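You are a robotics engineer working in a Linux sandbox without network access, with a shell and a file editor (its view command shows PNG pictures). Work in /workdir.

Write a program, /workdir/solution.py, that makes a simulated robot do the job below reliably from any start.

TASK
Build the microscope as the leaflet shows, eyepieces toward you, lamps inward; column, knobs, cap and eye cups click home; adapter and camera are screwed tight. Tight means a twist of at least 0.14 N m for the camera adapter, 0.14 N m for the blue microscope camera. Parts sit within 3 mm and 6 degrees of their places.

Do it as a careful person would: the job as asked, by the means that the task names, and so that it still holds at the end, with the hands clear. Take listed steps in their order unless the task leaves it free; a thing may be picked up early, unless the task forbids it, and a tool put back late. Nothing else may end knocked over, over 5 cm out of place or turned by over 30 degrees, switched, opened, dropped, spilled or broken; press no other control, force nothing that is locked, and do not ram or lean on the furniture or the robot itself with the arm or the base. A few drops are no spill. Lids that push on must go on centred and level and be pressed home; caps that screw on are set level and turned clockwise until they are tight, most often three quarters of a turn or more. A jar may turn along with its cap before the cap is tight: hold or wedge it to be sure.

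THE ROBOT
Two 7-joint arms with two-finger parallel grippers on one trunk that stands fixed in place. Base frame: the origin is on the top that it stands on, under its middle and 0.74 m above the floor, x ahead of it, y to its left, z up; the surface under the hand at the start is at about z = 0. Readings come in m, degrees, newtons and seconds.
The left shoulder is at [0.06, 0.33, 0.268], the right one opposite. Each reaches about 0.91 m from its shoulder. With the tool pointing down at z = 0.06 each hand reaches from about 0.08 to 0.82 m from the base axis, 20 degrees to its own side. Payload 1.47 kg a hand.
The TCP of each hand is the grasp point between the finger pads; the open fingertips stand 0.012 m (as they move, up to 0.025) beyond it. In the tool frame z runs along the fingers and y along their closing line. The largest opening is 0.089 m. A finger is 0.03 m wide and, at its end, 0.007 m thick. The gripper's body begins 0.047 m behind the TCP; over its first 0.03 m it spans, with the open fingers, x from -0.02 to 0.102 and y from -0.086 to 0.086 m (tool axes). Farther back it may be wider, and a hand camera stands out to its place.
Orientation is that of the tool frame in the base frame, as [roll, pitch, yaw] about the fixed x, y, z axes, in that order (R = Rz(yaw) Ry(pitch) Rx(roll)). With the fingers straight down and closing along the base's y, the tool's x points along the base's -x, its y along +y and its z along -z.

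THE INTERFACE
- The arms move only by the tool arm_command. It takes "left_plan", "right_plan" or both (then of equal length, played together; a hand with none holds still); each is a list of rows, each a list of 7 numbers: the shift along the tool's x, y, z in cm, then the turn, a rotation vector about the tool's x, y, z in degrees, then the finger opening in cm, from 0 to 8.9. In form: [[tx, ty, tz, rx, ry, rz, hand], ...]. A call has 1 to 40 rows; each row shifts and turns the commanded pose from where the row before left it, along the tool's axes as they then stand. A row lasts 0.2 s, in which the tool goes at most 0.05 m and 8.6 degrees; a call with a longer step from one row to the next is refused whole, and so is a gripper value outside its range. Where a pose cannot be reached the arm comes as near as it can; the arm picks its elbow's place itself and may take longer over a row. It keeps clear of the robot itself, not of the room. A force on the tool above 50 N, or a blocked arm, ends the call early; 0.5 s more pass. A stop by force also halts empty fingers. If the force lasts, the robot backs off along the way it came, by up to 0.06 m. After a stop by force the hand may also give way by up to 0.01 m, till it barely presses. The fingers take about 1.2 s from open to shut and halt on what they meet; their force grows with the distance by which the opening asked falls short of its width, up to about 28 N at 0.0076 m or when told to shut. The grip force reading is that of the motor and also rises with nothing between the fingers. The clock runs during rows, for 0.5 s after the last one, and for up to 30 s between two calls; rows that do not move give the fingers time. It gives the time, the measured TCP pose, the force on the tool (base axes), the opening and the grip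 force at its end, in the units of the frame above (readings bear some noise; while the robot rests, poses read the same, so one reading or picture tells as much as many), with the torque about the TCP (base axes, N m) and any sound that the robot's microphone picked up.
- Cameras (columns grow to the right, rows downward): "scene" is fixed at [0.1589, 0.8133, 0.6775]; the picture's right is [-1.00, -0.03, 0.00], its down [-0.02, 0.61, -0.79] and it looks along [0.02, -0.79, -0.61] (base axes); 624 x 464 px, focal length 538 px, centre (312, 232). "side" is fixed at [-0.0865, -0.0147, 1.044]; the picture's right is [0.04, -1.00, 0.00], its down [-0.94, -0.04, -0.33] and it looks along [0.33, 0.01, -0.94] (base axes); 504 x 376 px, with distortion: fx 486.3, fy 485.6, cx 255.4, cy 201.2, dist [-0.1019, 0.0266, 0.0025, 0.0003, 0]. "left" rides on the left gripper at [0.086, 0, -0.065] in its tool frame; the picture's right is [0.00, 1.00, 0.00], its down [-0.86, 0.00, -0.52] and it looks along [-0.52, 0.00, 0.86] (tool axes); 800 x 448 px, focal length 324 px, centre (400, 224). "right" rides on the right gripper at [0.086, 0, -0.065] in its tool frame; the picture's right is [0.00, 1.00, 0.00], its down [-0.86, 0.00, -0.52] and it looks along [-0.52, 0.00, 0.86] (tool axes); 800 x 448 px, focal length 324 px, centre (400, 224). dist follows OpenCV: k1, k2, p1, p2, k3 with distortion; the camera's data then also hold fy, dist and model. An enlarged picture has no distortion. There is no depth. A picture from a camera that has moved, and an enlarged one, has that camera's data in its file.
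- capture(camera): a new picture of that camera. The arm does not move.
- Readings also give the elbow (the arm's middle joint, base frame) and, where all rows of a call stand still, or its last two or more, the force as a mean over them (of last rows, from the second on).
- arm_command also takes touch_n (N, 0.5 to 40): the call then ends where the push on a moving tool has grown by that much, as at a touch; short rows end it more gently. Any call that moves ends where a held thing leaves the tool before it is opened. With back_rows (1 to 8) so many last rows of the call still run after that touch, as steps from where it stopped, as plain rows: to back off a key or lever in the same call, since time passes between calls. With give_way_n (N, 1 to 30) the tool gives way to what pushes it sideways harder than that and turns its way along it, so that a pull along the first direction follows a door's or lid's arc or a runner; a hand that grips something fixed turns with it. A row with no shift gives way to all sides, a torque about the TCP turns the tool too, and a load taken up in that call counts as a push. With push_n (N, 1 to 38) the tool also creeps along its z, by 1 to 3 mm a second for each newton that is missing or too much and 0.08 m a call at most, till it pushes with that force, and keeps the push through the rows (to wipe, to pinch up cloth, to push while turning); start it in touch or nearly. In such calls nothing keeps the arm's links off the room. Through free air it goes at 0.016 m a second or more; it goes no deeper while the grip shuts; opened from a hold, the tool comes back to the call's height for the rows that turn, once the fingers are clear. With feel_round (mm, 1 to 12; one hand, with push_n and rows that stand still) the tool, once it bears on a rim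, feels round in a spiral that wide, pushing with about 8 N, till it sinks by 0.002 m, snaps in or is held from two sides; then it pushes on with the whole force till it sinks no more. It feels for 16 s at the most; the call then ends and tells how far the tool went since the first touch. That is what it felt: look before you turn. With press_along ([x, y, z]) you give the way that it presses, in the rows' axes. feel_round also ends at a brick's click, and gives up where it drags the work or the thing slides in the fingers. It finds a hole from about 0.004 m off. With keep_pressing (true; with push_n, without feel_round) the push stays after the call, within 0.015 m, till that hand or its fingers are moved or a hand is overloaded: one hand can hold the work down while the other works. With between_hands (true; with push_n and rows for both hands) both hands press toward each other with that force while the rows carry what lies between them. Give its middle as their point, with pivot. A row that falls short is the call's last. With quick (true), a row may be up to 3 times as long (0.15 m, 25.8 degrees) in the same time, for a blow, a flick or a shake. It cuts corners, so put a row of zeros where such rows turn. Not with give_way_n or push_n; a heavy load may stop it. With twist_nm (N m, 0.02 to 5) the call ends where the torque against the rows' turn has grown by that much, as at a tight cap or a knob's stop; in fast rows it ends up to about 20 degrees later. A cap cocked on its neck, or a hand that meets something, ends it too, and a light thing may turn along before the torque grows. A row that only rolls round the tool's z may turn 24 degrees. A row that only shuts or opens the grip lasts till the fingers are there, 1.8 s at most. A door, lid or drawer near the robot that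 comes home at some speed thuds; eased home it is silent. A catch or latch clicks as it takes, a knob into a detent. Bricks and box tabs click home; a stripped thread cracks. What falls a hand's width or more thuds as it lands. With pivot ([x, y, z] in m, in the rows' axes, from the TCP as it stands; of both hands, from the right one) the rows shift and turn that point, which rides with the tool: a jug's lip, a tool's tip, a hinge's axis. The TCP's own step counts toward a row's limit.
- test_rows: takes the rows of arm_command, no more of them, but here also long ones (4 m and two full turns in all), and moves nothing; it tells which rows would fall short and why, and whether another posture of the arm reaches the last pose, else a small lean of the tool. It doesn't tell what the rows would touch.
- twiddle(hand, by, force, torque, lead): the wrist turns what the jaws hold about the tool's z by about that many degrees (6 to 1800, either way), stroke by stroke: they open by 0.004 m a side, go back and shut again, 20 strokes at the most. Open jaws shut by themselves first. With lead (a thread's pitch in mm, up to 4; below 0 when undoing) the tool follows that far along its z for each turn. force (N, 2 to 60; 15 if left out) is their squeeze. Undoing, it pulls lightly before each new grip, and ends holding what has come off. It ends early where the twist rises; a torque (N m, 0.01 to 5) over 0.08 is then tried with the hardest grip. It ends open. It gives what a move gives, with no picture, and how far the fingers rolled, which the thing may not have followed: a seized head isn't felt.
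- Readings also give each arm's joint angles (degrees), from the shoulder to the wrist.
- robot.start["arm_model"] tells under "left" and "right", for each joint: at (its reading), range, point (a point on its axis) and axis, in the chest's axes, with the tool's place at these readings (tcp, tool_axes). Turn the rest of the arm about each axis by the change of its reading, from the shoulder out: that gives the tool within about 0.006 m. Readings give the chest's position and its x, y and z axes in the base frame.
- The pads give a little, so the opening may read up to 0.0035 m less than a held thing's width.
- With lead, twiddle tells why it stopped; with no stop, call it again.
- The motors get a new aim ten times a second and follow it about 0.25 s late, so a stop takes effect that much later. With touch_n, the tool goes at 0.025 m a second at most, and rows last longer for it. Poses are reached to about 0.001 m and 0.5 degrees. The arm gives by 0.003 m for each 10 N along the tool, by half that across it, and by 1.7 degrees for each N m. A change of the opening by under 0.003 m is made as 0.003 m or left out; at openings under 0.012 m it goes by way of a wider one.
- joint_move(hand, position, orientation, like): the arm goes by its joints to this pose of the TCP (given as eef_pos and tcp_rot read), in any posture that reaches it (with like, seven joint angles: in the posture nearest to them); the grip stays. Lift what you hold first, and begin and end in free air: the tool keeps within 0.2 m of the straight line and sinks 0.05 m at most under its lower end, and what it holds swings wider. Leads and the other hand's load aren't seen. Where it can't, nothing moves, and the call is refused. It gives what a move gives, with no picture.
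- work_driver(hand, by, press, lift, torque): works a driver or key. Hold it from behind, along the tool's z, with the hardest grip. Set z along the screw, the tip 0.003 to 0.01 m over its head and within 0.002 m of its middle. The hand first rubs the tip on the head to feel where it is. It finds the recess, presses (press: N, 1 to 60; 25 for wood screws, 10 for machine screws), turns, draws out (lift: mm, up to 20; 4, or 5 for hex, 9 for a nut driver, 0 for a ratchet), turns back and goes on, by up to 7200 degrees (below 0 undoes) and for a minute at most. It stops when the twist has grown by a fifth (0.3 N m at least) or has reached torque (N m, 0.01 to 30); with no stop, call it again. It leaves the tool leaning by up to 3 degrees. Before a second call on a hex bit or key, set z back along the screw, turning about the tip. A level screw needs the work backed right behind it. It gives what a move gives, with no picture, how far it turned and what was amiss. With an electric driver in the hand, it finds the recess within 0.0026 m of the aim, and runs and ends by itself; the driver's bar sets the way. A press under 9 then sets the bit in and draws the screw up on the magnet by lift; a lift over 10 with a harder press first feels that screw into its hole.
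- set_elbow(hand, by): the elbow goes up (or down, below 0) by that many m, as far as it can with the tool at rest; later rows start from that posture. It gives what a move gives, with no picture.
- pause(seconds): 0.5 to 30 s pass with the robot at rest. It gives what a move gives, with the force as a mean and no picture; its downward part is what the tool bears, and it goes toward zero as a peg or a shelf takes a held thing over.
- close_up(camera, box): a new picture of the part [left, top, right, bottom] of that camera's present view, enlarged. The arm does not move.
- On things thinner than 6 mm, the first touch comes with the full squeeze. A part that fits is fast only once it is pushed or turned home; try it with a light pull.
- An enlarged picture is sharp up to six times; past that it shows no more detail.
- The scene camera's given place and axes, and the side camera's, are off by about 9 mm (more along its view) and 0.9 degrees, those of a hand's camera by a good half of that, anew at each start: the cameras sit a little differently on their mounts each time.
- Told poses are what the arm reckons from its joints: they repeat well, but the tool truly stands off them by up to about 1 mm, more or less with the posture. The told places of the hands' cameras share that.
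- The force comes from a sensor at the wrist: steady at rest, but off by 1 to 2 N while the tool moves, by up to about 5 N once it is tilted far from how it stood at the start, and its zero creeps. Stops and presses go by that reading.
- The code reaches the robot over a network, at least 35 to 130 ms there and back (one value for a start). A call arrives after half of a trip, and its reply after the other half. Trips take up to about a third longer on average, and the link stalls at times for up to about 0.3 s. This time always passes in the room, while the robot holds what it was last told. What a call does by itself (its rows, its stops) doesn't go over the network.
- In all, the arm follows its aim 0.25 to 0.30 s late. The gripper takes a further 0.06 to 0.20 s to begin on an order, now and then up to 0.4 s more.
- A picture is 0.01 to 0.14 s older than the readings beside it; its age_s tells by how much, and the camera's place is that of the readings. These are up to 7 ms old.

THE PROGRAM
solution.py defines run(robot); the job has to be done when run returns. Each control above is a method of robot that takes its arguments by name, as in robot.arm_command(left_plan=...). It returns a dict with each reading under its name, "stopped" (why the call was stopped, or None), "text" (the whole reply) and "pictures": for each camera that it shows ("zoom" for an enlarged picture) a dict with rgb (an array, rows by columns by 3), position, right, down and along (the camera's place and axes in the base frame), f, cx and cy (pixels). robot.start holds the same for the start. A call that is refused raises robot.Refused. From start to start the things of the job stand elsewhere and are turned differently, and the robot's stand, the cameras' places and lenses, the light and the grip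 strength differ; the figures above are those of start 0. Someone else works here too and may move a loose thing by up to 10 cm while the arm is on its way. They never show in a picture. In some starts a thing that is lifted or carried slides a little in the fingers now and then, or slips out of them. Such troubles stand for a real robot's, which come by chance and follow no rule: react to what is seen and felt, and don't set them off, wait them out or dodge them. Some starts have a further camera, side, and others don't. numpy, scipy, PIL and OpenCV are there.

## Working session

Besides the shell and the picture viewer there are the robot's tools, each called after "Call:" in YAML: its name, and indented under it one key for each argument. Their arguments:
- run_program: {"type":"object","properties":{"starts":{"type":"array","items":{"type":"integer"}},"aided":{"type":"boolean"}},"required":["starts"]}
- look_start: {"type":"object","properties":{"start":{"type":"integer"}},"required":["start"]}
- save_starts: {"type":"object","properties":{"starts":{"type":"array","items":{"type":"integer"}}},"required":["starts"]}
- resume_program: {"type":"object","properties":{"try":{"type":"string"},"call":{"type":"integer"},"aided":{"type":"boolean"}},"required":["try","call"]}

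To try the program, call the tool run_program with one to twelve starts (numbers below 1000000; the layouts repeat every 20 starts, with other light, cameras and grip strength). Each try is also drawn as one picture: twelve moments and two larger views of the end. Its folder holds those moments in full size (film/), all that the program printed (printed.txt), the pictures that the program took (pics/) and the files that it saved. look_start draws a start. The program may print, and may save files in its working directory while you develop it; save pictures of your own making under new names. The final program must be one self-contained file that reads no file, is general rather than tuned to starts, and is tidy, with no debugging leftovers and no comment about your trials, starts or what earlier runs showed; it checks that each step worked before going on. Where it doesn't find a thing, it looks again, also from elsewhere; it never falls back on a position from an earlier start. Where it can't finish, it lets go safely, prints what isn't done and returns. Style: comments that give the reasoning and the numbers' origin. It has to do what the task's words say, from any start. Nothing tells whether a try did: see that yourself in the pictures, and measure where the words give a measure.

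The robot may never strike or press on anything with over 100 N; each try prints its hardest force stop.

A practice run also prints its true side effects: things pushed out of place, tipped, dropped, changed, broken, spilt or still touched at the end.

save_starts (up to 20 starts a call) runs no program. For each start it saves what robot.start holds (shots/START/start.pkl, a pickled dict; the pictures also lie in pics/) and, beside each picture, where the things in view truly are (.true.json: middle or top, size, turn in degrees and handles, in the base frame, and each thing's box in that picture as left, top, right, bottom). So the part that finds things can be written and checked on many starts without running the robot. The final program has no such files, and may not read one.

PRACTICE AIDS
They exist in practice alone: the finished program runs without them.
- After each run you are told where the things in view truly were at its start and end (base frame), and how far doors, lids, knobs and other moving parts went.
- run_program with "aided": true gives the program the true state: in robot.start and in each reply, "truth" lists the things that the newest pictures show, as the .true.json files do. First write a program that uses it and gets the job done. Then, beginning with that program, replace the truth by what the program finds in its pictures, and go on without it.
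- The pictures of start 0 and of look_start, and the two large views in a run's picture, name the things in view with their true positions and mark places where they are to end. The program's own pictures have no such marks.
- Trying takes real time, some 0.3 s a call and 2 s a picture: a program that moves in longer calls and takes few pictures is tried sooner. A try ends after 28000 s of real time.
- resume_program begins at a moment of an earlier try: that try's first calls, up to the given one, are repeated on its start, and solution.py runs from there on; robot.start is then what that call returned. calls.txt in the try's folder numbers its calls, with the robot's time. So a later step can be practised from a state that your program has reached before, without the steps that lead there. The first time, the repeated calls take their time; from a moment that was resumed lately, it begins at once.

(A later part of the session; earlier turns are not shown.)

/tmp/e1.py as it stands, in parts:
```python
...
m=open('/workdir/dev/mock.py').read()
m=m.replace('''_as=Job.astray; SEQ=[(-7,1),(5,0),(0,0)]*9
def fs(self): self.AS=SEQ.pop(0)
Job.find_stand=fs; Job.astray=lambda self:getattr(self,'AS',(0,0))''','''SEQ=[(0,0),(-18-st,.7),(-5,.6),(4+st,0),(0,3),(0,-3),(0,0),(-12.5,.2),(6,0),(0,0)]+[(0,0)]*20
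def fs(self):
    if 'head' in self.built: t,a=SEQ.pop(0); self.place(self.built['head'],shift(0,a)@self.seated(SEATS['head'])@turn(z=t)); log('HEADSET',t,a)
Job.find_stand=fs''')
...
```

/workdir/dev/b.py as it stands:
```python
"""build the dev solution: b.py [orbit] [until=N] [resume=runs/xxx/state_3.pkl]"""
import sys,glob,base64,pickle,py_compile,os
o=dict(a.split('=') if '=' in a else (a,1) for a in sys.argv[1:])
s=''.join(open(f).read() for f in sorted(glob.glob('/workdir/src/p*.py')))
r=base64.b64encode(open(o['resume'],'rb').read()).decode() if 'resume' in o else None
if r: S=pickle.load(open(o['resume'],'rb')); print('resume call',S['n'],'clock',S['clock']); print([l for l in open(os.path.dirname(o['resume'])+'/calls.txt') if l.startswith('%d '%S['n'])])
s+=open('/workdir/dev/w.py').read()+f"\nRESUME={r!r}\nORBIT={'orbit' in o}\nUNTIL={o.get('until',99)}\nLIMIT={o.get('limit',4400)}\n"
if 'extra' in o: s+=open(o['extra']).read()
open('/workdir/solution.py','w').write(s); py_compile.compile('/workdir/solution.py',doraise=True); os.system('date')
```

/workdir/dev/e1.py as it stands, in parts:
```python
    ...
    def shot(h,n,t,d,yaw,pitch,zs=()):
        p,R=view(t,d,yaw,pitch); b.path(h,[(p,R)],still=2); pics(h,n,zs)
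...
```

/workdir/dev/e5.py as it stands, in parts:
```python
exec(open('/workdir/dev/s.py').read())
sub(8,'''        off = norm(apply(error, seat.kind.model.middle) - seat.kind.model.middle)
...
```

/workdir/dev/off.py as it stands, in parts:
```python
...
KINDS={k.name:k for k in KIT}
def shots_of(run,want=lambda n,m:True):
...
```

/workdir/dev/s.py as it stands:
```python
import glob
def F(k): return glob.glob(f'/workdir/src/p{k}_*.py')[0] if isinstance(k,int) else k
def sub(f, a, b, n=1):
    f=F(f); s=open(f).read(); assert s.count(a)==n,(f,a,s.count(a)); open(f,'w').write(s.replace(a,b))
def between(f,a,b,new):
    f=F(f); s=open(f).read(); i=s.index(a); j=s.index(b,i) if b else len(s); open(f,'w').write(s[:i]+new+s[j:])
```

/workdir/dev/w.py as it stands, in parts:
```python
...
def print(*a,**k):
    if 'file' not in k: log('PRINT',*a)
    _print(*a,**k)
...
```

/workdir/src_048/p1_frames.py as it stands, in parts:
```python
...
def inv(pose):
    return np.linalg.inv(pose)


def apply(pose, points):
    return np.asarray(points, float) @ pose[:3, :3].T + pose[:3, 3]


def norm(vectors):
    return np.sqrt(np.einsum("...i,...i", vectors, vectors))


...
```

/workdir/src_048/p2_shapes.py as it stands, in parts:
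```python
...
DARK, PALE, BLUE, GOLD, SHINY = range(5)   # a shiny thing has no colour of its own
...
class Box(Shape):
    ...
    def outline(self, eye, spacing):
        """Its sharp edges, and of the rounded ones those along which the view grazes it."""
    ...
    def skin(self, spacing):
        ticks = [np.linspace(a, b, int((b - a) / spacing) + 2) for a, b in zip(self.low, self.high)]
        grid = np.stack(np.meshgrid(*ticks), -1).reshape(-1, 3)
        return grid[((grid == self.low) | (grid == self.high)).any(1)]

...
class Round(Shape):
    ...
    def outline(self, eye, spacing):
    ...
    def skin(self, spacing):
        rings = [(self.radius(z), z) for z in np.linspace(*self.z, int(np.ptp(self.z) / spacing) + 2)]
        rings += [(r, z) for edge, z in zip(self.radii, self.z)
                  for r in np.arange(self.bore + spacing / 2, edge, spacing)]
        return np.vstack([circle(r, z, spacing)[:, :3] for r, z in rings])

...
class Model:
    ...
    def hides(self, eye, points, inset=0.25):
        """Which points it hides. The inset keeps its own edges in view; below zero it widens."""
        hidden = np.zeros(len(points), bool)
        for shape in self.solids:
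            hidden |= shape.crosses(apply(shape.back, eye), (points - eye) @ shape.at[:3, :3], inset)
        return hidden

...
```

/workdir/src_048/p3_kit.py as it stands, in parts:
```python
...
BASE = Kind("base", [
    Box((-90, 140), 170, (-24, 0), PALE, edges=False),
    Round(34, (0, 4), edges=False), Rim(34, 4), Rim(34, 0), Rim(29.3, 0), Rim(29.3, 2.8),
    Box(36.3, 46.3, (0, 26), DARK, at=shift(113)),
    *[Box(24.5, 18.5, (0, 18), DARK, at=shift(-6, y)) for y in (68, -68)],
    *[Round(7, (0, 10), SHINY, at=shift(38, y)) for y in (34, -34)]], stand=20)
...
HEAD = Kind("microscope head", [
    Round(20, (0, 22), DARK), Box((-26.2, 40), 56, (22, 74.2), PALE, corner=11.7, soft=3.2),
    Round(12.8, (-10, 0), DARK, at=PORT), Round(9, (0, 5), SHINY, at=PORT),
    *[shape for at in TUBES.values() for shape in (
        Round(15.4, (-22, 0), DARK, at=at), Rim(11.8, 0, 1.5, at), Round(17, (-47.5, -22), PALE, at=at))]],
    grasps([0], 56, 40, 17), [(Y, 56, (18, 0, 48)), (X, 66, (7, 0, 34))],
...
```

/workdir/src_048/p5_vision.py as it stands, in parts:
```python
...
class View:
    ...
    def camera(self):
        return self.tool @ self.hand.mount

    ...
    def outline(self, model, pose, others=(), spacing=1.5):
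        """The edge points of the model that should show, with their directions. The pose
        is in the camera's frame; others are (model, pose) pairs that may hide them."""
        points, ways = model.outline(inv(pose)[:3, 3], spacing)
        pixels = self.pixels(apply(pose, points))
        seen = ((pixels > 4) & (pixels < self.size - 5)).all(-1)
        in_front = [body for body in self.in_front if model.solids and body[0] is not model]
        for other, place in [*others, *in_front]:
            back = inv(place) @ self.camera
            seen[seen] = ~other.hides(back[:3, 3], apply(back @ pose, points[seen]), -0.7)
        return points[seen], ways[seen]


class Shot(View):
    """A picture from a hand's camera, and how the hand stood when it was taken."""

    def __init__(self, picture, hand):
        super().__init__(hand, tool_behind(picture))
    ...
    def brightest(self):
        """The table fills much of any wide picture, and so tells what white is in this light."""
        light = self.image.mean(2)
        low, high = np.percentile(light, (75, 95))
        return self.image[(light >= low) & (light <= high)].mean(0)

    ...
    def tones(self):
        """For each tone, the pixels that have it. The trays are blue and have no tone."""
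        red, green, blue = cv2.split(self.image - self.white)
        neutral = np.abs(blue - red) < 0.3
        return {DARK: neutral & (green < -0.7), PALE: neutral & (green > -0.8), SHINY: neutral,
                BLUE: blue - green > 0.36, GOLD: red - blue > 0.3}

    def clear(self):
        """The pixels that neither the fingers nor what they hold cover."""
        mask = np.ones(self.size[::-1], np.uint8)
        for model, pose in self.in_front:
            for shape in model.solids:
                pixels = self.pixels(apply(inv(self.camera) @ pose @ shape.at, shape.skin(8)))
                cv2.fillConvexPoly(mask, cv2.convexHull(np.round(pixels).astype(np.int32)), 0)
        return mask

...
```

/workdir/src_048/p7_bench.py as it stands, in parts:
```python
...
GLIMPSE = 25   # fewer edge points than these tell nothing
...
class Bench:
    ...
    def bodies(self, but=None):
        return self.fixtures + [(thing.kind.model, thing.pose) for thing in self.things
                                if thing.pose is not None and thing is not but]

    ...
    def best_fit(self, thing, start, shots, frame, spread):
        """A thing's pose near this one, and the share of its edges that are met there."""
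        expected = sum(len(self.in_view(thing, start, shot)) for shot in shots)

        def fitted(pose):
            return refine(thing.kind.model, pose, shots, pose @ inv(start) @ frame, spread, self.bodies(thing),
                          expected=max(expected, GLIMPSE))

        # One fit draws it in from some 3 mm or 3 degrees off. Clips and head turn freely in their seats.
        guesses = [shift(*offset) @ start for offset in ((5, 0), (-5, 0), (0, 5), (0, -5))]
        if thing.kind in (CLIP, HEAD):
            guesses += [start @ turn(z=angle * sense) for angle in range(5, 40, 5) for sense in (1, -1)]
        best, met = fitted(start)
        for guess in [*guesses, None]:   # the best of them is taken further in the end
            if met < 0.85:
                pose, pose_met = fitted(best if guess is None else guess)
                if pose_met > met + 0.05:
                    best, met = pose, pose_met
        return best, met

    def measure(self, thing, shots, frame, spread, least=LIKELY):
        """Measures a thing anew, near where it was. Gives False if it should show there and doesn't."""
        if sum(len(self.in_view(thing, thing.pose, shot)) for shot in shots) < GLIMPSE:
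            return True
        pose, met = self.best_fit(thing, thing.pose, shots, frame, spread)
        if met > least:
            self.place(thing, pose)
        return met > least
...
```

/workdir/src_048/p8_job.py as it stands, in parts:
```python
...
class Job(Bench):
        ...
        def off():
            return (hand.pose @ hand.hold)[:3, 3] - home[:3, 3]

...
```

```bash
cd /workdir; cat > dev/tone.py <<'E'
exec(open('/workdir/dev/off.py').read())
def toned(self, model, pose, others=()):
    eye, right = apply(inv(pose), self.camera[:3, 3]), []
    for shape in model.solids:
        if shape.tone not in (None, SHINY):
            points = apply(shape.at, shape.skin(3))
            points = points[~model.hides(eye, points + 1.5 * (eye - points) / norm(eye - points)[:, None], -1)]
            pixels = self.pixels(apply(inv(self.camera) @ pose, points))
            seen = ((pixels > 4) & (pixels < self.size - 5)).all(-1)
            for other, place in [*others, *[body for body in self.in_front if body[0] is not model]]:
                back = inv(place) @ self.camera
                seen[seen] = ~other.hides(back[:3, 3], apply(inv(place) @ pose, points[seen]), -0.7)
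            column, row = pixels[seen].round().astype(int).T
            right += list(self.tones[shape.tone][row, column])
    return np.mean(right) if right else np.nan, len(right)
for run in sys.argv[1:]:
    S=shots_of(run); white={}; out={}
    for s in S:
        if s.told_focal<340: white[s.m['hand']]=s.brightest()
        s.white=white.get(s.m['hand'],s.white)
        for name,pose in s.m['fits'][-2:]:
            if name=='base' or (s.m['held'] and s.m['held'][0]==name): continue
            t,n=toned(s,KINDS[name].model,pose,s.bodies((name,pose)))
            if n: out.setdefault(name,{})[s.n]=(t,n)
    print(run)
    for k,v in out.items():
        a=sorted(v.items(),key=lambda x:x[1][0])
        print('  ',k,len(a),' '.join('%d:%.2f(%d)'%(n,t,c) for n,(t,c) in a[:7]), 'med %.2f'%np.median([x[1][0] for x in a]))
E
(python3 dev/tone.py 048_start45 048_start66 > /tmp/t1.txt 2>&1 &  python3 dev/tone.py 048_start89 048_start111 > /tmp/t2.txt 2>&1; wait); cat /tmp/t1.txt /tmp/t2.txt
```

```text
048_start45
   stage plate 14 97:0.17(421) 99:0.19(156) 119:0.20(435) 88:0.20(256) 117:0.21(435) 68:0.24(435) 86:0.25(435) med 0.26
   height spacer 3 209:0.62(256) 211:0.88(256) 230:1.00(88) med 0.88
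   focus arm 12 296:0.36(146) 271:0.81(167) 236:0.94(480) 234:0.95(916) 293:0.96(55) 281:0.97(227) 268:0.97(266) med 0.97
   focus knob 6 260:0.15(175) 287:0.67(170) 258:0.83(52) 285:0.85(52) 281:1.00(61) 306:1.00(48) med 0.84
   column cap 3 340:0.69(198) 338:0.70(187) 368:0.79(187) med 0.70
   spot lamp 6 414:0.78(99) 374:0.84(95) 372:0.88(111) 412:0.90(111) 406:0.94(111) 433:0.95(111) med 0.89
   objective lens 5 487:0.47(435) 490:0.87(137) 475:0.87(435) 437:0.91(435) 439:1.00(32) med 0.87
   microscope head 15 481:0.59(608) 479:0.76(1174) 658:0.83(874) 502:0.84(971) 646:0.85(902) 574:0.86(727) 688:0.91(124) med 0.93
   camera adapter 5 506:0.86(69) 585:0.87(69) 574:0.96(69) 508:1.00(10) 588:1.00(28) med 0.96
   microscope camera 3 644:0.68(429) 577:0.69(429) 579:0.71(414) med 0.69
   eyepiece 10 662:0.67(52) 692:0.69(51) 813:0.82(100) 728:0.89(101) 664:0.91(85) 694:0.91(85) 688:1.00(48) med 0.91
   eye cup 8 742:0.76(72) 718:0.89(64) 831:0.96(79) 771:0.98(85) 793:0.99(80) 720:1.00(68) 791:1.00(43) med 0.98
048_start66
   stage plate 3 47:0.86(435) 67:0.97(435) 49:1.00(108) med 0.97
   height spacer 3 163:0.73(252) 165:0.79(256) 185:0.97(76) med 0.79
   focus arm 12 263:0.73(213) 224:0.73(263) 189:0.92(918) 411:0.96(183) 191:0.96(446) 401:0.97(189) 398:0.98(349) med 0.97
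   focus knob 10 249:0.27(93) 255:0.37(148) 238:0.51(63) 247:0.53(57) 253:0.56(61) 240:0.56(48) 213:0.83(64) med 0.56
   column cap 3 302:0.67(187) 304:0.71(187) 324:0.84(187) med 0.71
   spot lamp 6 330:0.85(84) 355:0.85(113) 357:0.89(83) 328:0.89(113) 376:0.93(114) 349:0.93(115) med 0.89
   objective lens 5 425:0.48(435) 383:0.81(130) 428:0.81(97) 381:0.85(435) 411:0.88(435) med 0.81
   microscope head 16 417:0.68(779) 415:0.76(1163) 611:0.82(852) 598:0.83(865) 440:0.83(963) 584:0.87(910) 642:0.91(159) med 0.93
   camera adapter 5 444:0.86(69) 509:0.93(69) 521:0.97(69) 446:1.00(9) 524:1.00(16) med 0.97
   microscope camera 3 512:0.68(429) 582:0.68(429) 514:0.69(429) med 0.68
   eyepiece 10 765:0.80(100) 615:0.85(72) 646:0.86(72) 617:0.87(90) 684:0.94(101) 642:0.96(71) 648:0.97(91) med 0.95
   eye cup 8 673:0.72(85) 698:0.78(85) 726:0.84(85) 779:0.88(50) 746:0.89(47) 748:0.90(70) 675:0.97(63) med 0.89
048_start89
   stage plate 3 49:0.81(47) 47:0.90(435) 68:0.97(435) med 0.90
   height spacer 3 176:0.83(84) 155:0.85(191) 157:0.94(160) med 0.85
   focus arm 12 240:0.77(192) 215:0.86(177) 180:0.93(896) 182:0.95(432) 403:0.96(182) 390:0.97(367) 393:0.97(195) med 0.97
   focus knob 6 231:0.19(159) 229:0.76(55) 206:0.77(143) 204:0.84(58) 250:0.95(65) 225:1.00(57) med 0.81
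   column cap 3 279:0.13(196) 281:0.26(196) 301:0.31(196) med 0.26
   spot lamp 6 347:0.82(79) 307:0.85(80) 345:0.87(113) 305:0.88(113) 339:0.95(113) 366:0.96(113) med 0.87
   objective lens 5 415:0.60(435) 418:0.79(108) 403:0.89(435) 371:0.89(65) 369:0.94(435) med 0.89
   microscope head 16 409:0.61(730) 407:0.75(1174) 430:0.83(960) 597:0.83(873) 582:0.84(870) 570:0.87(877) 624:0.90(136) med 0.92
   camera adapter 5 434:0.84(69) 508:0.86(69) 497:0.94(69) 511:0.96(26) 436:1.00(8) med 0.94
   microscope camera 3 568:0.68(429) 502:0.69(429) 500:0.69(429) med 0.69
   eyepiece 10 663:0.80(100) 601:0.81(54) 628:0.81(54) 753:0.83(100) 603:0.86(93) 630:0.92(93) 624:1.00(52) med 0.89
   eye cup 8 706:0.71(85) 727:0.96(73) 656:0.97(72) 677:0.98(45) 654:1.00(45) 725:1.00(44) 767:1.00(45) med 0.99
048_start111
   stage plate 3 47:0.91(435) 67:0.97(435) 49:1.00(66) med 0.97
   height spacer 3 158:0.85(254) 160:0.89(256) 179:0.98(88) med 0.89
   focus arm 13 245:0.84(181) 185:0.90(433) 220:0.90(174) 183:0.91(890) 439:0.96(193) 264:0.97(233) 426:0.99(304) med 0.99
   focus knob 6 236:0.19(186) 234:0.87(52) 209:0.87(63) 211:0.88(151) 230:1.00(53) 264:1.00(52) med 0.88
   column cap 7 297:0.00(198) 329:0.68(198) 327:0.68(187) 310:0.69(198) 295:0.70(187) 308:0.73(187) 348:0.81(187) med 0.69
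   spot lamp 6 381:0.77(95) 354:0.86(98) 379:0.88(113) 373:0.90(115) 352:0.90(115) 400:0.93(114) med 0.89
   objective lens 5 451:0.50(400) 404:0.84(435) 406:0.85(185) 439:0.86(435) 454:0.91(75) med 0.85
   microscope head 16 445:0.71(823) 443:0.78(1161) 625:0.82(850) 466:0.84(964) 612:0.84(873) 639:0.90(488) 464:0.92(1160) med 0.93
   camera adapter 5 470:0.84(69) 539:0.90(69) 550:0.91(69) 472:1.00(13) 553:1.00(11) med 0.91
   microscope camera 3 610:0.68(429) 544:0.69(429) 542:0.69(429) med 0.69
   eyepiece 10 658:0.69(86) 631:0.78(87) 785:0.80(100) 702:0.85(101) 656:0.86(77) 629:0.88(78) 688:0.90(79) med 0.87
   eye cup 8 692:0.68(85) 716:0.79(85) 766:0.81(58) 799:0.84(62) 768:0.89(66) 694:0.91(55) 804:0.95(85) med 0.87
```

```bash
cd /workdir; cat > dev/tone2.py <<'E'
exec(open('/workdir/dev/off.py').read())
def shade(self, model, pose, others=()):
    eye, right = apply(inv(pose), self.camera[:3, 3]), []
    for shape in model.solids:
        if shape.tone==DARK:
            points = apply(shape.at, shape.skin(3))
            points = points[~model.hides(eye, points + 1.5 * (eye - points) / norm(eye - points)[:, None], -1)]
            pixels = self.pixels(apply(inv(self.camera) @ pose, points))
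            seen = ((pixels > 4) & (pixels < self.size - 5)).all(-1)
            for other, place in [*others, *[body for body in self.in_front if body[0] is not model]]:
                back = inv(place) @ self.camera
                seen[seen] = ~other.hides(back[:3, 3], apply(inv(place) @ pose, points[seen]), -0.7)
            column, row = pixels[seen].round().astype(int).T
            right += list((self.image-self.white)[row, column,1])
    return np.percentile(right,(25,50,75)) if right else None
for run in sys.argv[1:]:
    try: S=shots_of(run,lambda n,m:m['step'] in('survey','stage plate','column cap'))
    except Exception as e: print(run,'x',repr(e)[:60]); continue
    white={}; o=[]
    for s in S:
        if s.told_focal<340: white[s.m['hand']]=s.brightest()
        s.white=white.get(s.m['hand'],s.white)
        for name,pose in s.m['fits'][-1:]:
            if name not in('stage plate','column cap') or (s.m['held'] and s.m['held'][0]==name): continue
            t=shade(s,KINDS[name].model,pose,s.bodies((name,pose)))
            if t is not None: o.append('%s%d:%.2f/%.2f/%.2f'%(name[0],s.n,*t))
    print(run,' '.join(o),flush=True)
E
(timeout 200 python3 dev/tone2.py $(cd runs; ls -d 048* 047* 043*) > /tmp/t1.txt 2>&1 &  timeout 200 python3 dev/tone2.py $(cd runs; ls -d 037* 038* 040* 041* 042*) > /tmp/t2.txt 2>&1; wait); cat /tmp/t1.txt /tmp/t2.txt; for r in runs/014* runs/015*; do echo $r $(grep -a "=====" $r/log.txt | tail -1); done
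```

```text
043_start0 
043_start3 
043_start4 
043_start5 
047_start121 s47:-1.04/-1.00/-0.96 s49:-1.46/-1.24/-1.02 s67:-0.89/-0.85/-0.82 c287:-1.31/-1.26/-1.21 c289:-1.38/-1.27/-1.18 c318:-1.22/-1.18/-1.14
047_start19 s47:-0.97/-0.93/-0.89 s49:-1.34/-1.17/-0.99 s68:-0.93/-0.88/-0.86
047_start208 s47:-1.00/-0.96/-0.92 s49:-1.44/-1.29/-1.06 s67:-0.92/-0.87/-0.85 c269:-1.28/-1.23/-1.19 c271:-1.28/-1.19/-1.13 c300:-1.20/-1.17/-1.13
047_start334 s47:-1.25/-1.19/-1.11 s49:-1.64/-1.60/-1.44 s67:-1.15/-1.09/-1.02 c352:-1.08/-0.74/-0.71 c354:-0.96/-0.59/-0.52 c375:-1.27/-0.65/-0.61
048_start111 s47:-1.07/-1.03/-1.01 s49:-1.42/-1.22/-1.00 s67:-1.00/-0.96/-0.93 c295:-1.26/-1.12/-1.05 c297:-0.83/-0.74/-0.58 c308:-1.30/-1.23/-1.20 c310:-1.35/-1.12/-1.05 c327:-1.35/-1.27/-1.24 c329:-1.44/-1.12/-1.06 c348:-1.33/-1.30/-1.26
048_start45 s47:-1.18/-1.12/-1.04 s49:-1.64/-1.58/-1.47 s59:-0.97/-0.08/0.02 s61:-0.86/-0.47/-0.35 s68:-0.64/-0.03/0.07 s70:-0.88/-0.09/-0.04 s86:-0.66/-0.07/-0.04 s88:-0.34/-0.11/-0.07 s97:-0.61/0.12/0.16 s99:-0.32/-0.05/-0.00 s108:-1.02/-0.14/-0.04 s110:-0.75/-0.40/-0.29 s117:-0.35/-0.08/0.02 s119:-0.11/0.06/0.09 c338:-1.26/-1.18/-1.14 c340:-1.42/-1.15/-1.06 c368:-1.23/-1.19/-1.14
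048_start66 s47:-1.10/-1.05/-1.01 s49:-1.37/-1.19/-0.96 s67:-1.04/-1.00/-0.97 c302:-1.28/-1.23/-1.20 c304:-1.35/-1.27/-1.20 c324:-1.22/-1.19/-1.15
048_start89 s47:-1.14/-1.07/-0.99 s49:-1.51/-1.45/-1.28 s68:-1.04/-0.98/-0.90 c279:-0.95/-0.76/-0.70 c281:-1.17/-0.62/-0.56 c301:-1.14/-0.60/-0.54
037_start1 s46:-1.21/-1.17/-1.14 s48:-1.55/-1.34/-1.23 s78:-1.08/-0.99/-0.95 s80:-1.34/-1.20/-1.10 s101:-1.12/-1.08/-1.04 s122:-1.00/-0.95/-0.93 c476:-1.41/-1.32/-1.25 c478:-1.50/-1.44/-1.31 c522:-1.27/-1.24/-1.20
037_start10 s46:-1.33/-1.26/-1.14 s48:-1.50/-1.38/-1.27 s66:-1.25/-1.16/-1.05 c277:-1.24/-1.10/-1.02 c279:-1.34/-0.84/-0.64 c298:-1.24/-1.21/-1.15
037_start12 s47:-1.26/-1.25/-1.24 s49:-1.21/-1.17/-1.11 s66:-1.19/-1.07/-1.03 c280:-1.36/-1.28/-1.24 c282:-1.40/-1.28/-1.19 c302:-1.32/-1.28/-1.25
037_start2 s46:-0.98/-0.93/-0.89 s48:-1.49/-1.42/-1.27 s66:-0.80/-0.78/-0.76 c518:-0.93/-0.68/-0.65 c520:-0.90/-0.60/-0.49 c565:-1.16/-0.54/-0.50
038_start0 x FileNotFoundError(2, 'No such file or directory')
038_start1 x FileNotFoundError(2, 'No such file or directory')
038_start2 x FileNotFoundError(2, 'No such file or directory')
038_start3 x FileNotFoundError(2, 'No such file or directory')
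040_start1 s46:-1.20/-1.17/-1.14 s48:-1.62/-1.45/-1.23 s66:-1.10/-1.05/-1.03 c296:-1.47/-1.37/-1.31 c298:-1.37/-1.30/-1.17 c325:-1.30/-1.26/-1.22
040_start10 s47:-1.30/-1.22/-1.11 s49:-1.60/-1.51/-1.38 s67:-1.25/-1.15/-1.05 c272:-1.33/-1.19/-1.12 c274:-1.35/-0.77/-0.58 c437:-1.25/-1.23/-1.19 c439:-1.23/-1.14/-1.06 c472:-1.22/-1.20/-1.17
040_start2 s46:-1.05/-1.00/-0.96 s48:-1.55/-1.51/-1.44 s67:-0.93/-0.89/-0.87
040_start27 s46:-1.06/-1.03/-1.01 s48:-1.67/-1.48/-1.35 s66:-0.98/-0.93/-0.91 c368:-1.34/-1.28/-1.23 c370:-1.43/-1.33/-1.24 c423:-1.20/-1.17/-1.14
041_start13 s47:-1.13/-1.12/-1.10 s49:-1.16/-1.10/-1.03 s67:-1.14/-1.02/-0.96 c272:-1.18/-1.16/-1.14 c274:-0.95/-0.91/-0.87 c294:-1.17/-1.16/-0.92
041_start15 s47:-1.12/-1.09/-1.06 s49:-1.28/-1.22/-1.16 s67:-1.14/-1.07/-1.04 c320:-1.29/-1.22/-1.18 c322:-1.26/-1.16/-1.07 c352:-1.21/-1.18/-1.13
041_start2 s46:-1.03/-0.99/-0.96 s48:-1.51/-1.49/-1.43 s66:-0.83/-0.79/-0.77 c361:-1.09/-0.73/-0.70 c363:-0.98/-0.73/-0.56 c383:-1.13/-0.61/-0.56
041_start27 s46:-1.02/-0.98/-0.96 s48:-1.60/-1.51/-1.28 s67:-0.94/-0.90/-0.88 c411:-1.29/-1.23/-1.18 c413:-1.40/-1.24/-1.13 c446:-1.22/-1.19/-1.15
042_start0 
042_start3 
042_start4 
042_start5 c220:-1.31/-1.16/-1.13 c222:-1.21/-1.05/-0.99 c240:-1.67/-1.42/-1.21 c248:-1.26/-1.04/-0.91 c255:-1.30/-0.93/-0.62 c262:-1.35/-1.19/-1.12 c267:-1.63/-1.31/-1.21 c272:-1.42/-1.18/-1.04 c277:-1.28/-1.10/-1.02 c282:-1.53/-1.04/-0.82 c289:-1.39/-1.14/-0.95 c296:-1.44/-1.14/-0.76 c303:-1.45/-1.00/-0.80 c308:-1.37/-1.19/-0.77
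runs/014_start0
runs/014_start14
runs/014_start17
runs/014_start3
runs/014_start6
runs/014_start9
runs/015_start0
runs/015_start1
runs/015_start14
runs/015_start18
runs/015_start3
runs/015_start8grep: runs/014_start0/log.txt: No such file or directory
grep: runs/014_start14/log.txt: No such file or directory
grep: runs/014_start17/log.txt: No such file or directory
grep: runs/014_start3/log.txt: No such file or directory
grep: runs/014_start6/log.txt: No such file or directory
grep: runs/014_start9/log.txt: No such file or directory
grep: runs/015_start0/log.txt: No such file or directory
grep: runs/015_start1/log.txt: No such file or directory
grep: runs/015_start14/log.txt: No such file or directory
grep: runs/015_start18/log.txt: No such file or directory
grep: runs/015_start3/log.txt: No such file or directory
grep: runs/015_start8/log.txt: No such file or directory
```

```bash
cd /workdir; for r in runs/04[4-6]* runs/039* runs/036* runs/048_start111; do echo $r $(grep -a "=====" $r/log.txt | sed -n '1p;$p' | tr '\n' ' '); done; awk '$1>=44 && $1<=72' runs/048_start45/log.txt | cut -c1-260; sed -n 268,290p src/p8*
```

```text
runs/044_start0
runs/045_start0
runs/046_start0
runs/039_start4
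runs/039_start5
runs/036_start7 501 ===== 13 camera adapter real 0 572 ===== 14 camera real 532
runs/048_start111 44 ===== 0 stage plate real 227 751 ===== 18 right eye cup real 3905
44 MOUNT [-4.4, -2.72, -2.02, -0.05, 0.17, -0.22] 0.9964 0.85
44 SEE base [3, 5, 7, 9, 13, 15, 17, 19] True met [0.73, 0.4, 0.4, 0.36, 0.73, 0.73] moved [ 0.6 -2.2 -0.  -0.   0.   0.1] at [260.1  91.2  24.   -0.    0.   -0.2]
44 FIND focus arm [array([403.3, 315.1,   4. ,   0. ,  -0. ,  -0. ])] [(0.87, 0.85, 0), (0.52, 0.54, 0), (0.5, 0.53, 0), (0.29, 0.68, 0)]
44 FIND microscope head [array([ 389.3, -177. ,    6. ,   -0. ,    0. ,    0. ])] [(0.72, 0.79, 0), (0.34, 0.67, 0), (0.29, 0.65, 0), (0.31, 0.6, 0)]
44 FIND objective lens [array([386.8, -50.7,   4. ,   0. ,  -0. ,   0.2])] [(0.74, 0.83, 0), (0.31, 0.45, 0), (0.24, 0.57, 0), (0.24, 0.55, 0)]
44 FIND stage plate [array([199.2, 257.8,   4. ,  -0. ,  -0. ,   0.1])] [(0.9, 0.78, 0), (0.35, 0.53, 0), (0.27, 0.39, 0), (0.26, 0.37, 0)]
44 FIND column [array([370.8, 402.8,   4. ,   0. ,  -0. ,   0.3])] [(0.79, 0.74, 0), (0.23, 0.87, 0), (0.23, 0.87, 0), (0.18, 0.71, 0)]
44 FIND microscope camera [array([ 350.5, -273.7,    4. ,   -0. ,    0. ,   19.4])] [(0.98, 0.73, 0)]
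44 FIND height spacer [array([300.5, 233.3,   4. ,   0. ,   0. ,  26.2])] [(0.9, 0.7, 0), (0.27, 0.45, 0), (0.25, 0.44, 0), (0.27, 0.4, 0)]
44 FIND column cap [array([373.4, 248.7,   4. ,  -0. ,   0. ,  -2.6])] [(0.82, 0.79, 0), (0.52, 0.55, 0), (0.5, 0.48, 0), (0.25, 0.62, 0)]
44 FIND camera adapter [array([314. , -61.4,   4. ,  -0. ,  -0. ,   0.1])] [(0.73, 0.77, 0), (0.53, 0.48, 0), (0.43, 0.56, 0), (0.45, 0.36, 0)]
44 FIND spot lamp [array([ 271.4, -214.1,    4. ,    0. ,   -0. ,   89.3]), array([ 271.4, -148. ,    4. ,    0. ,   -0. ,   89.2])] [(0.65, 0.82, 0), (0.61, 0.8, 0), (0.4, 0.73, 0), (0.37, 0.76, 0)]
44 FIND eyepiece [array([ 197.5, -147.5,    5. ,   -0. ,   -0. ,    0. ]), array([ 198.1, -213. ,    5. ,   -0. ,   -0. ,    0. ])] [(0.62, 0.56, 0), (0.53, 0.57, 0), (0.35, 0.4, 0), (0.2, 0.55, 0)]
44 FIND eye cup [array([ 203.7, -279.5,    4. ,   -0. ,    0. ,    0. ]), array([ 281.7, -286.7,    4. ,   -0. ,    0. ,    0. ])] [(0.69, 0.6, 0), (0.73, 0.55, 0), (0.42, 0.51, 0), (0.47, 0.27, 0)]
44 FIND focus knob [array([255.1, -59.9,  21. ,  -0. ,  -0. , -91.9]), array([188. , -77.8,  21. ,  -0. ,   0. ,  87. ])] [(0.69, 0.6, 0), (0.63, 0.64, 0), (0.46, 0.72, 0), (0.58, 0.53, 0)]
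44 FIND stage clip [array([215.1, 336.2,   6. ,   0. ,   0. ,  -0.6]), array([215. , 391.5,   6. ,   0. ,   0. ,  -0.5])] [(0.93, 0.88, 0), (0.92, 0.86, 0), (0.58, 0.87, 0), (0.54, 0.8, 0)]
44 ===== 0 stage plate real 225
44 CHOSE left lean 22/22 w 58 yaw -60 to -60 2.0s
45    l 1  t112 p [289.7  93.9 248.4] y60 F [0.5 0.1 0. ] M [-0.02, 0.07, 0.0] w72.1    
46    l swing  t116 p [197.1 261.1 102.2] y-60 F [ 0.8 -0.2  0.8] M [0.01, 0.09, 0.01] w72.1 q [ 56 -40 -20 170 -20  72  -6]  
47 SEE stage plate [47] True met [0.96] moved [ 0.3  0.3 -0.   0.  -0.   0. ] at [199.5 258.    4.    0.   -0.    0.1]
48    l 17 {'touch_n': 6} t120 p [198.  261.8  33.1] y-60 F [ 0.8 -0.1  0.9] M [-0.01, 0.1, 0.01] w72.1    
49 SEE stage plate [49] True met [0.96] moved [-0.8  0.7  0.  -0.  -0.  -0. ] at [198.7 258.7   4.   -0.   -0.    0.1]
49 SEE stage plate [47, 49] True met [0.9] moved [ 0.3 -0.5  0.1 -0.  -0.   0. ] at [199.  258.3   4.1  -0.   -0.    0.1]
50    l 1  t123 p [198.1 261.5  33.3] y-60 F [ 0.7 -0.1  1.2] M [-0.01, 0.09, 0.01] w57.6    
51    l 4 {'touch_n': 25} t124 p [198.1 261.7  41.4] y-60 F [ 0.6 -0.2  0.1] M [0.03, 0.08, -0.01] w57.6    
52    l 4  t126 p [197.9 261.   80.8] y-60 F [0.4 0.  0.6] M [-0.02, 0.04, -0.01] w57.6    
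53    l swing  t128 p [259.3 133.  143.3] y-59 F [ 0.6 -0.5  1.5] M [0.02, 0.06, -0.01] w20.7 q [ 49 -12  -1 143  -5  71  -9]  ['stopped (left hand): the held thing left the tool; the commanded pose is now the measured one', 'LIKE [ 52.  -7.   0. 137.  -3.  72
53 PRINT The stage plate: it slipped in the fingers.
54    l 3  t129 p [259.9 135.8 142.5] y-59 F [0.6 0.  0.7] M [-0.02, 0.07, 0.0] w0.0    
55    l 1  t131 p [259.9 135.8 142.4] y-59 F [ 0.8 -0.1  0.7] M [-0.01, 0.11, 0.01] w72.4    
56 FELL False [0.49, 0.47, 0.39, 0.43, 0.62, 0.64, 0.49, 0.65, 0.41, 0.46, 0.67, 0.64, 0.5, 0.67, 0.5, 0.47, 0.63, 0.7]
56 CHOSE left lean 1/0 w 58 yaw -90 to -90 1.2s
57    l 1  t134 p [259.9 135.6 142.4] y-59 F [ 0.7 -0.1  0.7] M [-0.01, 0.08, 0.01] w72.4    
58    l swing  t136 p [267.1  88.3 123.7] y-90 F [ 0.1 -0.1  0.4] M [0.0, 0.0, 0.0] w72.4 q [ 49 -19   1 155   0  46 -41]  
59 SEE stage plate [59] True met [0.53, 0.32, 0.47, 0.26, 0.63, 0.6] moved [-2.9 -4.2  0.   0.3  0.  -0.1] at [263.2  85.   29.7   1.2   0.8  -0.3]
60    l 17 {'touch_n': 6} t141 p [263.4  84.1  54.4] y-90 F [-0.2 -0.4  0.5] M [0.06, -0.03, -0.01] w72.4    
61 SEE stage plate [61] True met [0.64, 0.29, 0.45, 0.37, 0.66, 0.67] moved [-1.3 -3.5 -1.4 -1.3  1.1  1.3] at [261.9  81.4  28.3  -0.1   1.9   1. ]
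61 SEE stage plate [59, 61] True met [0.56, 0.52, 0.54, 0.48, 0.43, 0.57] moved [ 0.2  0.1 -0.3 -0.1 -0.2  0.2] at [262.1  81.5  28.   -0.2   1.7   1.1]
62    l 4  t143 p [263.4  81.4  52.5] y-89 F [ 0.2 -0.2  0.3] M [0.03, 0.02, 0.0] w72.4    
63    l 1  t145 p [263.6  81.2  52.5] y-89 F [0.3 0.2 0.4] M [-0.04, 0.04, 0.0] w0.0    
64    l 1  t147 p [263.5  81.1  52.6] y-89 F [0.5 0.3 0.2] M [-0.04, 0.06, 0.0] w72.4    
64 PRINT The stage plate: the fingers closed to 0 mm instead of 58.
65    l 5  t149 p [267.2  89.7 124.3] y-90 F [ 0.6 -0.3  0.1] M [0.04, 0.08, 0.0] w72.4    
66    l 1  t150 p [267.2  89.6 124.2] y-90 F [ 0.4 -0.3  0.2] M [0.04, 0.05, 0.0] w72.4    
67 FELL True [0.52, 0.36, 0.34, 0.37, 0.78, 0.8, 0.42, 0.4, 0.33, 0.38, 0.73, 0.78, 0.42, 0.42, 0.31, 0.22, 0.59, 0.56]
68 SEE base [68] True met [0.87] moved [-0.2 -0.2 -0.6 -0.  -0.   0.1] at [259.9  91.   23.4  -0.   -0.   -0.1]
68 SEE stage plate [68] True met [0.64, 0.45, 0.35, 0.38, 0.56, 0.79] moved [ 0.1 -1.5  0.1  0.8  0.4  0. ] at [259.5  87.7  24.1   0.8   0.4  -0.2]
68 FIT sits 3.4 mm and 1 degrees off [-0.4 -3.3  0.6  0.8  0.4 -0.1] 
69    l 4  t153 p [217.   88.7 149.5] y-90 F [ 0.2 -0.1  0.1] M [0.02, 0.02, 0.0] w72.4    
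70 SEE base [68, 70] True met [0.86] moved [ 0.2 -0.1  0.3 -0.  -0.  -0.1] at [260.1  91.   23.8  -0.   -0.   -0.2]
70 SEE stage plate [68, 70] True met [0.71, 0.38, 0.35, 0.4, 0.56, 0.74] moved [-0.1 -0.2 -0.6 -0.8  0.4  0. ] at [259.4  87.5  23.5  -0.1   0.8  -0.2]
70 FIT sits 3.5 mm and 1 degrees off [-0.6 -3.5 -0.3 -0.   0.8  0.1] 
70 PRINT The stage plate: it sits 3.5 mm and 1 degrees off.
71    l 5  t156 p [217.4  88.2 229.9] y-90 F [ 0.2 -0.5  0.2] M [0.08, 0.02, -0.01] w72.4    
72    l swing  t159 p [300.  621.  349.4] y50 F [0.5 0.3 0.2] M [-0.04, 0.06, 0.0] w72.4 q [-49 -20  -1 117   0  83   0]  

    # --- Parts that have fallen, or are hemmed in ---

    def fell_in(self, seat):
        """Looks whether a part that has just been lost over its seat has dropped home.
        One that has stopped in the seat's mouth is noted there, to be taken again."""
        hand, kind, home = self.busy, seat.kind, self.seated(seat)
        mouth = home @ shift(*(kind.way * seat.depth))
        for part in self.loose(kind):
            if part.pose is None and max(norm((pose - mouth)[:2, 3]) for pose in (part.missed[-1], hand.pose)) < 90:
                hand.grip(min(grasp.opening for grasp in kind.grasps))
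                shots = [hand.look([*apply(home, kind.model.skin(10)), *apply(mouth, kind.model.skin(10))])]
                starts = [home @ part.turned @ shift(*(kind.way * out)) for out in (0, kind.slack, seat.depth)]
                pose, met = max((self.best_fit(part, start, shots, start, (1, 1, 1, 1, 1, 3)) for start in starts),
                                key=lambda found: found[1])
                if met > CERTAIN:
                    part.pose, part.seat = pose, seat
                    if seat.finish != SCREWS and norm((pose - home)[:3, 3]) < kind.slack + 2:
                        self.note_built(part, seat)
        return seat.name in self.built

    def free_places(self, part, rests):
        """Poses in which a part can be put down to rest like this. There's sure to be tray between any twogrep: runs/039_start4/log.txt: No such file or directory
grep: runs/039_start5/log.txt: No such file or directory
```

```bash
cd /workdir; sed -e 's/if shape.tone not in (None, SHINY):/if shape.tone == DARK:/' -e 's/right += list(self.tones\[shape.tone\]\[row, column\])/right += list(self.image[row, column, 1] - self.white[1] < -0.4)/' -e 's/a\[:7\]/a[:(14 if k=="stage plate" else 3)]/' dev/tone.py > dev/tone3.py; (python3 dev/tone3.py 048_start45 048_start66 041_start2 047_start334 > /tmp/t1.txt 2>&1 &  python3 dev/tone3.py 048_start89 048_start111 037_start2 047_start121 > /tmp/t2.txt 2>&1; wait); cat /tmp/t1.txt /tmp/t2.txt
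```

```text
048_start45
   stage plate 14 119:0.21(435) 99:0.23(156) 88:0.23(256) 117:0.25(435) 97:0.29(421) 68:0.29(435) 70:0.29(435) 86:0.29(435) 59:0.33(435) 108:0.34(435) 110:0.49(225) 61:0.65(218) 47:0.98(403) 49:1.00(51) med 0.29
   height spacer 3 211:0.96(256) 209:1.00(256) 230:1.00(88) med 1.00
   focus knob 6 258:1.00(52) 260:1.00(175) 281:1.00(61) med 1.00
   column cap 3 340:0.96(198) 368:0.96(187) 338:1.00(187) med 0.96
   spot lamp 6 406:0.96(111) 433:0.97(111) 372:1.00(111) med 1.00
   objective lens 5 487:0.91(435) 490:0.98(137) 475:1.00(435) med 1.00
   microscope head 15 502:0.80(328) 658:0.84(292) 646:0.84(288) med 0.98
   eyepiece 10 813:0.91(100) 662:1.00(52) 664:1.00(85) med 1.00
   eye cup 8 718:1.00(64) 720:1.00(68) 742:1.00(72) med 1.00
048_start66
   stage plate 3 67:0.99(435) 47:1.00(435) 49:1.00(108) med 1.00
   height spacer 3 165:0.99(256) 163:1.00(252) 185:1.00(76) med 1.00
   focus knob 10 247:0.98(57) 253:0.98(61) 213:1.00(64) med 1.00
   column cap 3 304:0.93(187) 324:0.94(187) 302:0.99(187) med 0.94
   spot lamp 6 349:0.96(115) 376:0.96(114) 355:0.99(113) med 1.00
   objective lens 5 428:0.81(97) 425:0.91(435) 411:1.00(435) med 1.00
   microscope head 16 611:0.73(291) 584:0.77(288) 440:0.81(331) med 0.96
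   eyepiece 10 765:0.84(100) 642:0.99(71) 615:1.00(72) med 1.00
   eye cup 8 726:0.93(85) 673:1.00(85) 675:1.00(63) med 1.00
041_start2
   stage plate 3 66:0.97(435) 46:1.00(435) 48:1.00(18) med 1.00
   height spacer 3 222:0.93(94) 201:1.00(193) 203:1.00(148) med 1.00
   focus knob 6 267:1.00(63) 269:1.00(81) 306:1.00(62) med 1.00
   column cap 3 383:0.88(196) 363:0.90(196) 361:1.00(196) med 0.90
   spot lamp 6 408:0.95(113) 434:0.96(113) 387:1.00(115) med 1.00
   objective lens 7 505:0.81(101) 502:0.93(435) 437:0.99(435) med 1.00
   microscope head 17 515:0.96(182) 675:0.96(288) 755:0.96(26) med 0.99
   eyepiece 10 856:0.90(100) 770:0.97(100) 694:1.00(51) med 1.00
   eye cup 8 759:1.00(44) 761:1.00(72) 784:1.00(44) med 1.00
047_start334
   stage plate 3 47:0.99(404) 49:1.00(54) 67:1.00(380) med 1.00
   height spacer 3 236:0.99(89) 215:1.00(208) 217:1.00(150) med 1.00
   focus knob 6 275:1.00(56) 277:1.00(160) 297:1.00(63) med 1.00
   column cap 3 354:0.66(196) 375:0.87(196) 352:1.00(196) med 0.87
   spot lamp 6 400:0.96(114) 426:0.97(113) 407:0.99(78) med 0.99
   objective lens 5 505:0.82(98) 502:0.82(435) 482:0.99(433) med 0.99
   microscope head 22 833:0.72(288) 710:0.73(288) 712:0.73(288) med 0.78
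048_start89
   stage plate 3 68:0.98(435) 47:1.00(435) 49:1.00(47) med 1.00
   height spacer 3 155:1.00(191) 157:1.00(160) 176:1.00(84) med 1.00
   focus knob 6 229:0.87(55) 204:1.00(58) 206:1.00(143) med 1.00
   column cap 3 301:0.79(196) 281:0.87(196) 279:1.00(196) med 0.87
   spot lamp 6 339:0.98(113) 366:0.98(113) 305:1.00(113) med 1.00
   objective lens 5 418:0.82(108) 415:0.94(435) 403:1.00(435) med 1.00
   microscope head 16 570:0.82(288) 430:0.83(329) 597:0.86(294) med 0.99
   eyepiece 10 753:0.93(100) 663:0.97(100) 601:1.00(54) med 1.00
   eye cup 8 654:1.00(45) 656:1.00(72) 677:1.00(45) med 1.00
048_start111
   stage plate 3 67:0.99(435) 47:1.00(435) 49:1.00(66) med 1.00
   height spacer 3 160:0.98(256) 158:1.00(254) 179:1.00(88) med 1.00
   focus knob 6 209:1.00(63) 211:1.00(151) 230:1.00(53) med 1.00
   column cap 7 310:0.94(198) 348:0.96(187) 297:0.98(198) med 0.99
   spot lamp 6 400:0.95(114) 373:0.95(115) 354:0.98(98) med 0.98
   objective lens 5 451:0.86(400) 454:0.92(75) 439:0.99(435) med 0.99
   microscope head 16 625:0.74(288) 466:0.76(331) 612:0.77(288) med 0.95
   eyepiece 10 785:0.85(100) 688:0.92(79) 629:0.94(78) med 0.97
   eye cup 8 692:0.85(85) 799:0.98(62) 694:1.00(55) med 1.00
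037_start2
   stage plate 3 66:0.97(435) 46:1.00(435) 48:1.00(22) med 1.00
   height spacer 3 214:0.97(94) 195:0.99(179) 193:1.00(174) med 0.99
   focus knob 6 441:1.00(63) 443:1.00(76) 462:1.00(58) med 1.00
   column cap 3 520:0.89(196) 565:0.90(196) 518:1.00(196) med 0.90
   spot lamp 7 643:0.95(112) 590:0.96(113) 641:0.98(111) med 1.00
   objective lens 5 708:0.80(115) 705:0.82(435) 689:0.85(435) med 0.85
   microscope head 26 1113:0.04(52) 1041:0.07(43) 1110:0.46(128) med 0.79
   eyepiece 11 985:0.86(101) 1002:0.92(72) 951:0.92(73) med 0.92
047_start121
   stage plate 3 67:0.98(435) 47:1.00(435) 49:1.00(69) med 1.00
   height spacer 3 181:0.96(93) 159:1.00(195) 161:1.00(208) med 1.00
   focus knob 6 212:1.00(60) 214:1.00(137) 233:1.00(62) med 1.00
   column cap 3 289:0.90(198) 318:0.95(187) 287:0.97(187) med 0.95
   spot lamp 6 377:0.95(113) 352:0.96(113) 322:1.00(113) med 1.00
   objective lens 5 432:0.83(98) 429:0.92(435) 414:0.98(435) med 0.98
   microscope head 21 756:0.69(288) 778:0.71(288) 800:0.71(288) med 0.77
```

```bash
cd /workdir; cat > /tmp/e.py <<'E'
exec(open('/workdir/dev/s.py').read())
sub(5,'''        points, ways = model.outline(inv(pose)[:3, 3], spacing)
        pixels = self.pixels(apply(pose, points))
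        seen = ((pixels > 4) & (pixels < self.size - 5)).all(-1)
        in_front = [body for body in self.in_front if model.solids and body[0] is not model]
        for other, place in [*others, *in_front]:
            back = inv(place) @ self.camera
            seen[seen] = ~other.hides(back[:3, 3], apply(back @ pose, points[seen]), -0.7)
        return points[seen], ways[seen]
''','''        points, ways = model.outline(inv(pose)[:3, 3], spacing)
        seen = self.shows(model, pose, points, others)
        return points[seen], ways[seen]

    def shows(self, model, pose, points, others):
        """Which of these points of the model are in the picture, and hidden by nothing else."""
        pixels = self.pixels(apply(pose, points))
        seen = ((pixels > 4) & (pixels < self.size - 5)).all(-1)
        in_front = [body for body in self.in_front if model.solids and body[0] is not model]
        for other, place in [*others, *in_front]:
            back = inv(place) @ self.camera
            seen[seen] = ~other.hides(back[:3, 3], apply(back @ pose, points[seen]), -0.7)
        return seen
''')
sub(5,'''    def clear(self):
''','''    def shades(self, model, pose, others):
        """How light, against white, the picture is at the points that show of a model's dark shapes."""
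        pose, shades = inv(self.camera) @ pose, []
        eye = inv(pose)[:3, 3]
        for shape in model.solids:
            if shape.tone == DARK:
                points = apply(shape.at, shape.skin(3))
                points = points[~model.hides(eye, points + 1.5 * (eye - points) / norm(eye - points)[:, None], -1)]
                points = points[self.shows(model, pose, points, others)]
                columns, rows = self.pixels(apply(pose, points)).round().astype(int).T
                shades.extend(self.image[rows, columns, 1] - self.white[1])
        return shades

    def clear(self):
''')
sub(7,'''                    best, met = pose, pose_met
        return best, met

    def measure''','''                    best, met = pose, pose_met
        # An empty socket has much the same edges as the part that belongs in it, but not its dark faces.
        # Those lie under -0.5 even where they gleam, and the base's paint at about -0.1.
        if thing.kind not in (BASE, HEAD):
            shades = [shade for shot in shots for shade in shot.shades(thing.kind.model, best, self.bodies(thing))]
            if len(shades) > GLIMPSE and np.median(shades) > -0.35:
                return best, 0.0
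        return best, met

    def measure''')
E
python3 /tmp/e.py; cat > dev/tone4.py <<'E'
exec(open('/workdir/dev/off.py').read())
for run in sys.argv[1:]:
    S=shots_of(run); white={}; out=[]
    for s in S:
        if s.told_focal<340: white[s.m['hand']]=s.brightest()
        s.white=white.get(s.m['hand'],s.white)
        for name,pose in s.m['fits'][-2:]:
            if name in('base','microscope head') or (s.m['held'] and s.m['held'][0]==name): continue
            sh=s.shades(KINDS[name].model,pose,s.bodies((name,pose)))
            if len(sh)>25: out.append((round(float(np.median(sh)),2),s.n,name,len(sh)))
    print(run,sorted(set(out))[::-1][:14 if '45' in run else 4])
E
(python3 dev/tone4.py 048_start45 048_start66 041_start2 047_start334 047_start19 > /tmp/t1.txt 2>&1 &  python3 dev/tone4.py 048_start89 048_start111 037_start2 042_start5 042_start3 042_start4 043_start0 043_start3 043_start4 043_start5 > /tmp/t2.txt 2>&1; wait); cat /tmp/t1.txt /tmp/t2.txt; awk 'length>120' src/*; python3 dev/b.py until=1 limit=1500
```

```text
048_start45 [(0.12, 97, 'stage plate', 421), (0.11, 97, 'stage plate', 435), (0.06, 119, 'stage plate', 435), (-0.03, 68, 'stage plate', 435), (-0.04, 99, 'stage plate', 178), (-0.05, 99, 'stage plate', 156), (-0.07, 86, 'stage plate', 435), (-0.08, 117, 'stage plate', 435), (-0.08, 59, 'stage plate', 435), (-0.09, 70, 'stage plate', 435), (-0.1, 59, 'stage plate', 435), (-0.11, 88, 'stage plate', 256), (-0.11, 88, 'stage plate', 252), (-0.14, 108, 'stage plate', 435)]
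048_start66 [(-0.68, 425, 'objective lens', 435), (-0.92, 673, 'eye cup', 85), (-0.97, 324, 'column cap', 187), (-1.0, 238, 'focus knob', 63)]
041_start2 [(-0.52, 383, 'column cap', 196), (-0.63, 363, 'column cap', 196), (-0.64, 363, 'column cap', 196), (-0.64, 361, 'column cap', 196)]
047_start334 [(-0.45, 354, 'column cap', 196), (-0.46, 354, 'column cap', 196), (-0.52, 375, 'column cap', 196), (-0.59, 502, 'objective lens', 435)]
047_start19 [(-0.88, 68, 'stage plate', 435), (-0.93, 47, 'stage plate', 435), (-1.17, 49, 'stage plate', 52), (-1.19, 49, 'stage plate', 52)]
048_start89 [(-0.46, 301, 'column cap', 196), (-0.49, 281, 'column cap', 196), (-0.63, 279, 'column cap', 196), (-0.77, 415, 'objective lens', 435)]
048_start111 [(-0.63, 297, 'column cap', 198), (-0.68, 451, 'objective lens', 400), (-0.74, 451, 'objective lens', 400), (-0.85, 692, 'eye cup', 85)]
037_start2 [(-0.52, 565, 'column cap', 196), (-0.58, 520, 'column cap', 196), (-0.59, 689, 'objective lens', 435), (-0.59, 520, 'column cap', 196)]
042_start5 [(-0.93, 255, 'column cap', 182), (-1.0, 303, 'column cap', 154), (-1.04, 282, 'column cap', 153), (-1.04, 248, 'column cap', 182)]
042_start3 [(-0.63, 189, 'focus knob', 164), (-0.65, 227, 'focus knob', 166), (-0.65, 203, 'focus knob', 166), (-0.65, 165, 'focus knob', 163)]
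042_start4 []
043_start0 []
043_start3 [(-1.02, 68, 'spot lamp', 163), (-1.06, 152, 'spot lamp', 193), (-1.06, 82, 'spot lamp', 175), (-1.09, 50, 'spot lamp', 78)]
043_start4 [(-0.78, 147, 'focus knob', 171), (-0.79, 147, 'focus knob', 172), (-0.95, 311, 'focus knob', 186), (-0.96, 311, 'focus knob', 186)]
043_start5 [(-1.15, 172, 'spot lamp', 84), (-1.15, 172, 'spot lamp', 83), (-1.15, 170, 'spot lamp', 115), (-1.16, 170, 'spot lamp', 115)]
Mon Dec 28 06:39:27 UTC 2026
```

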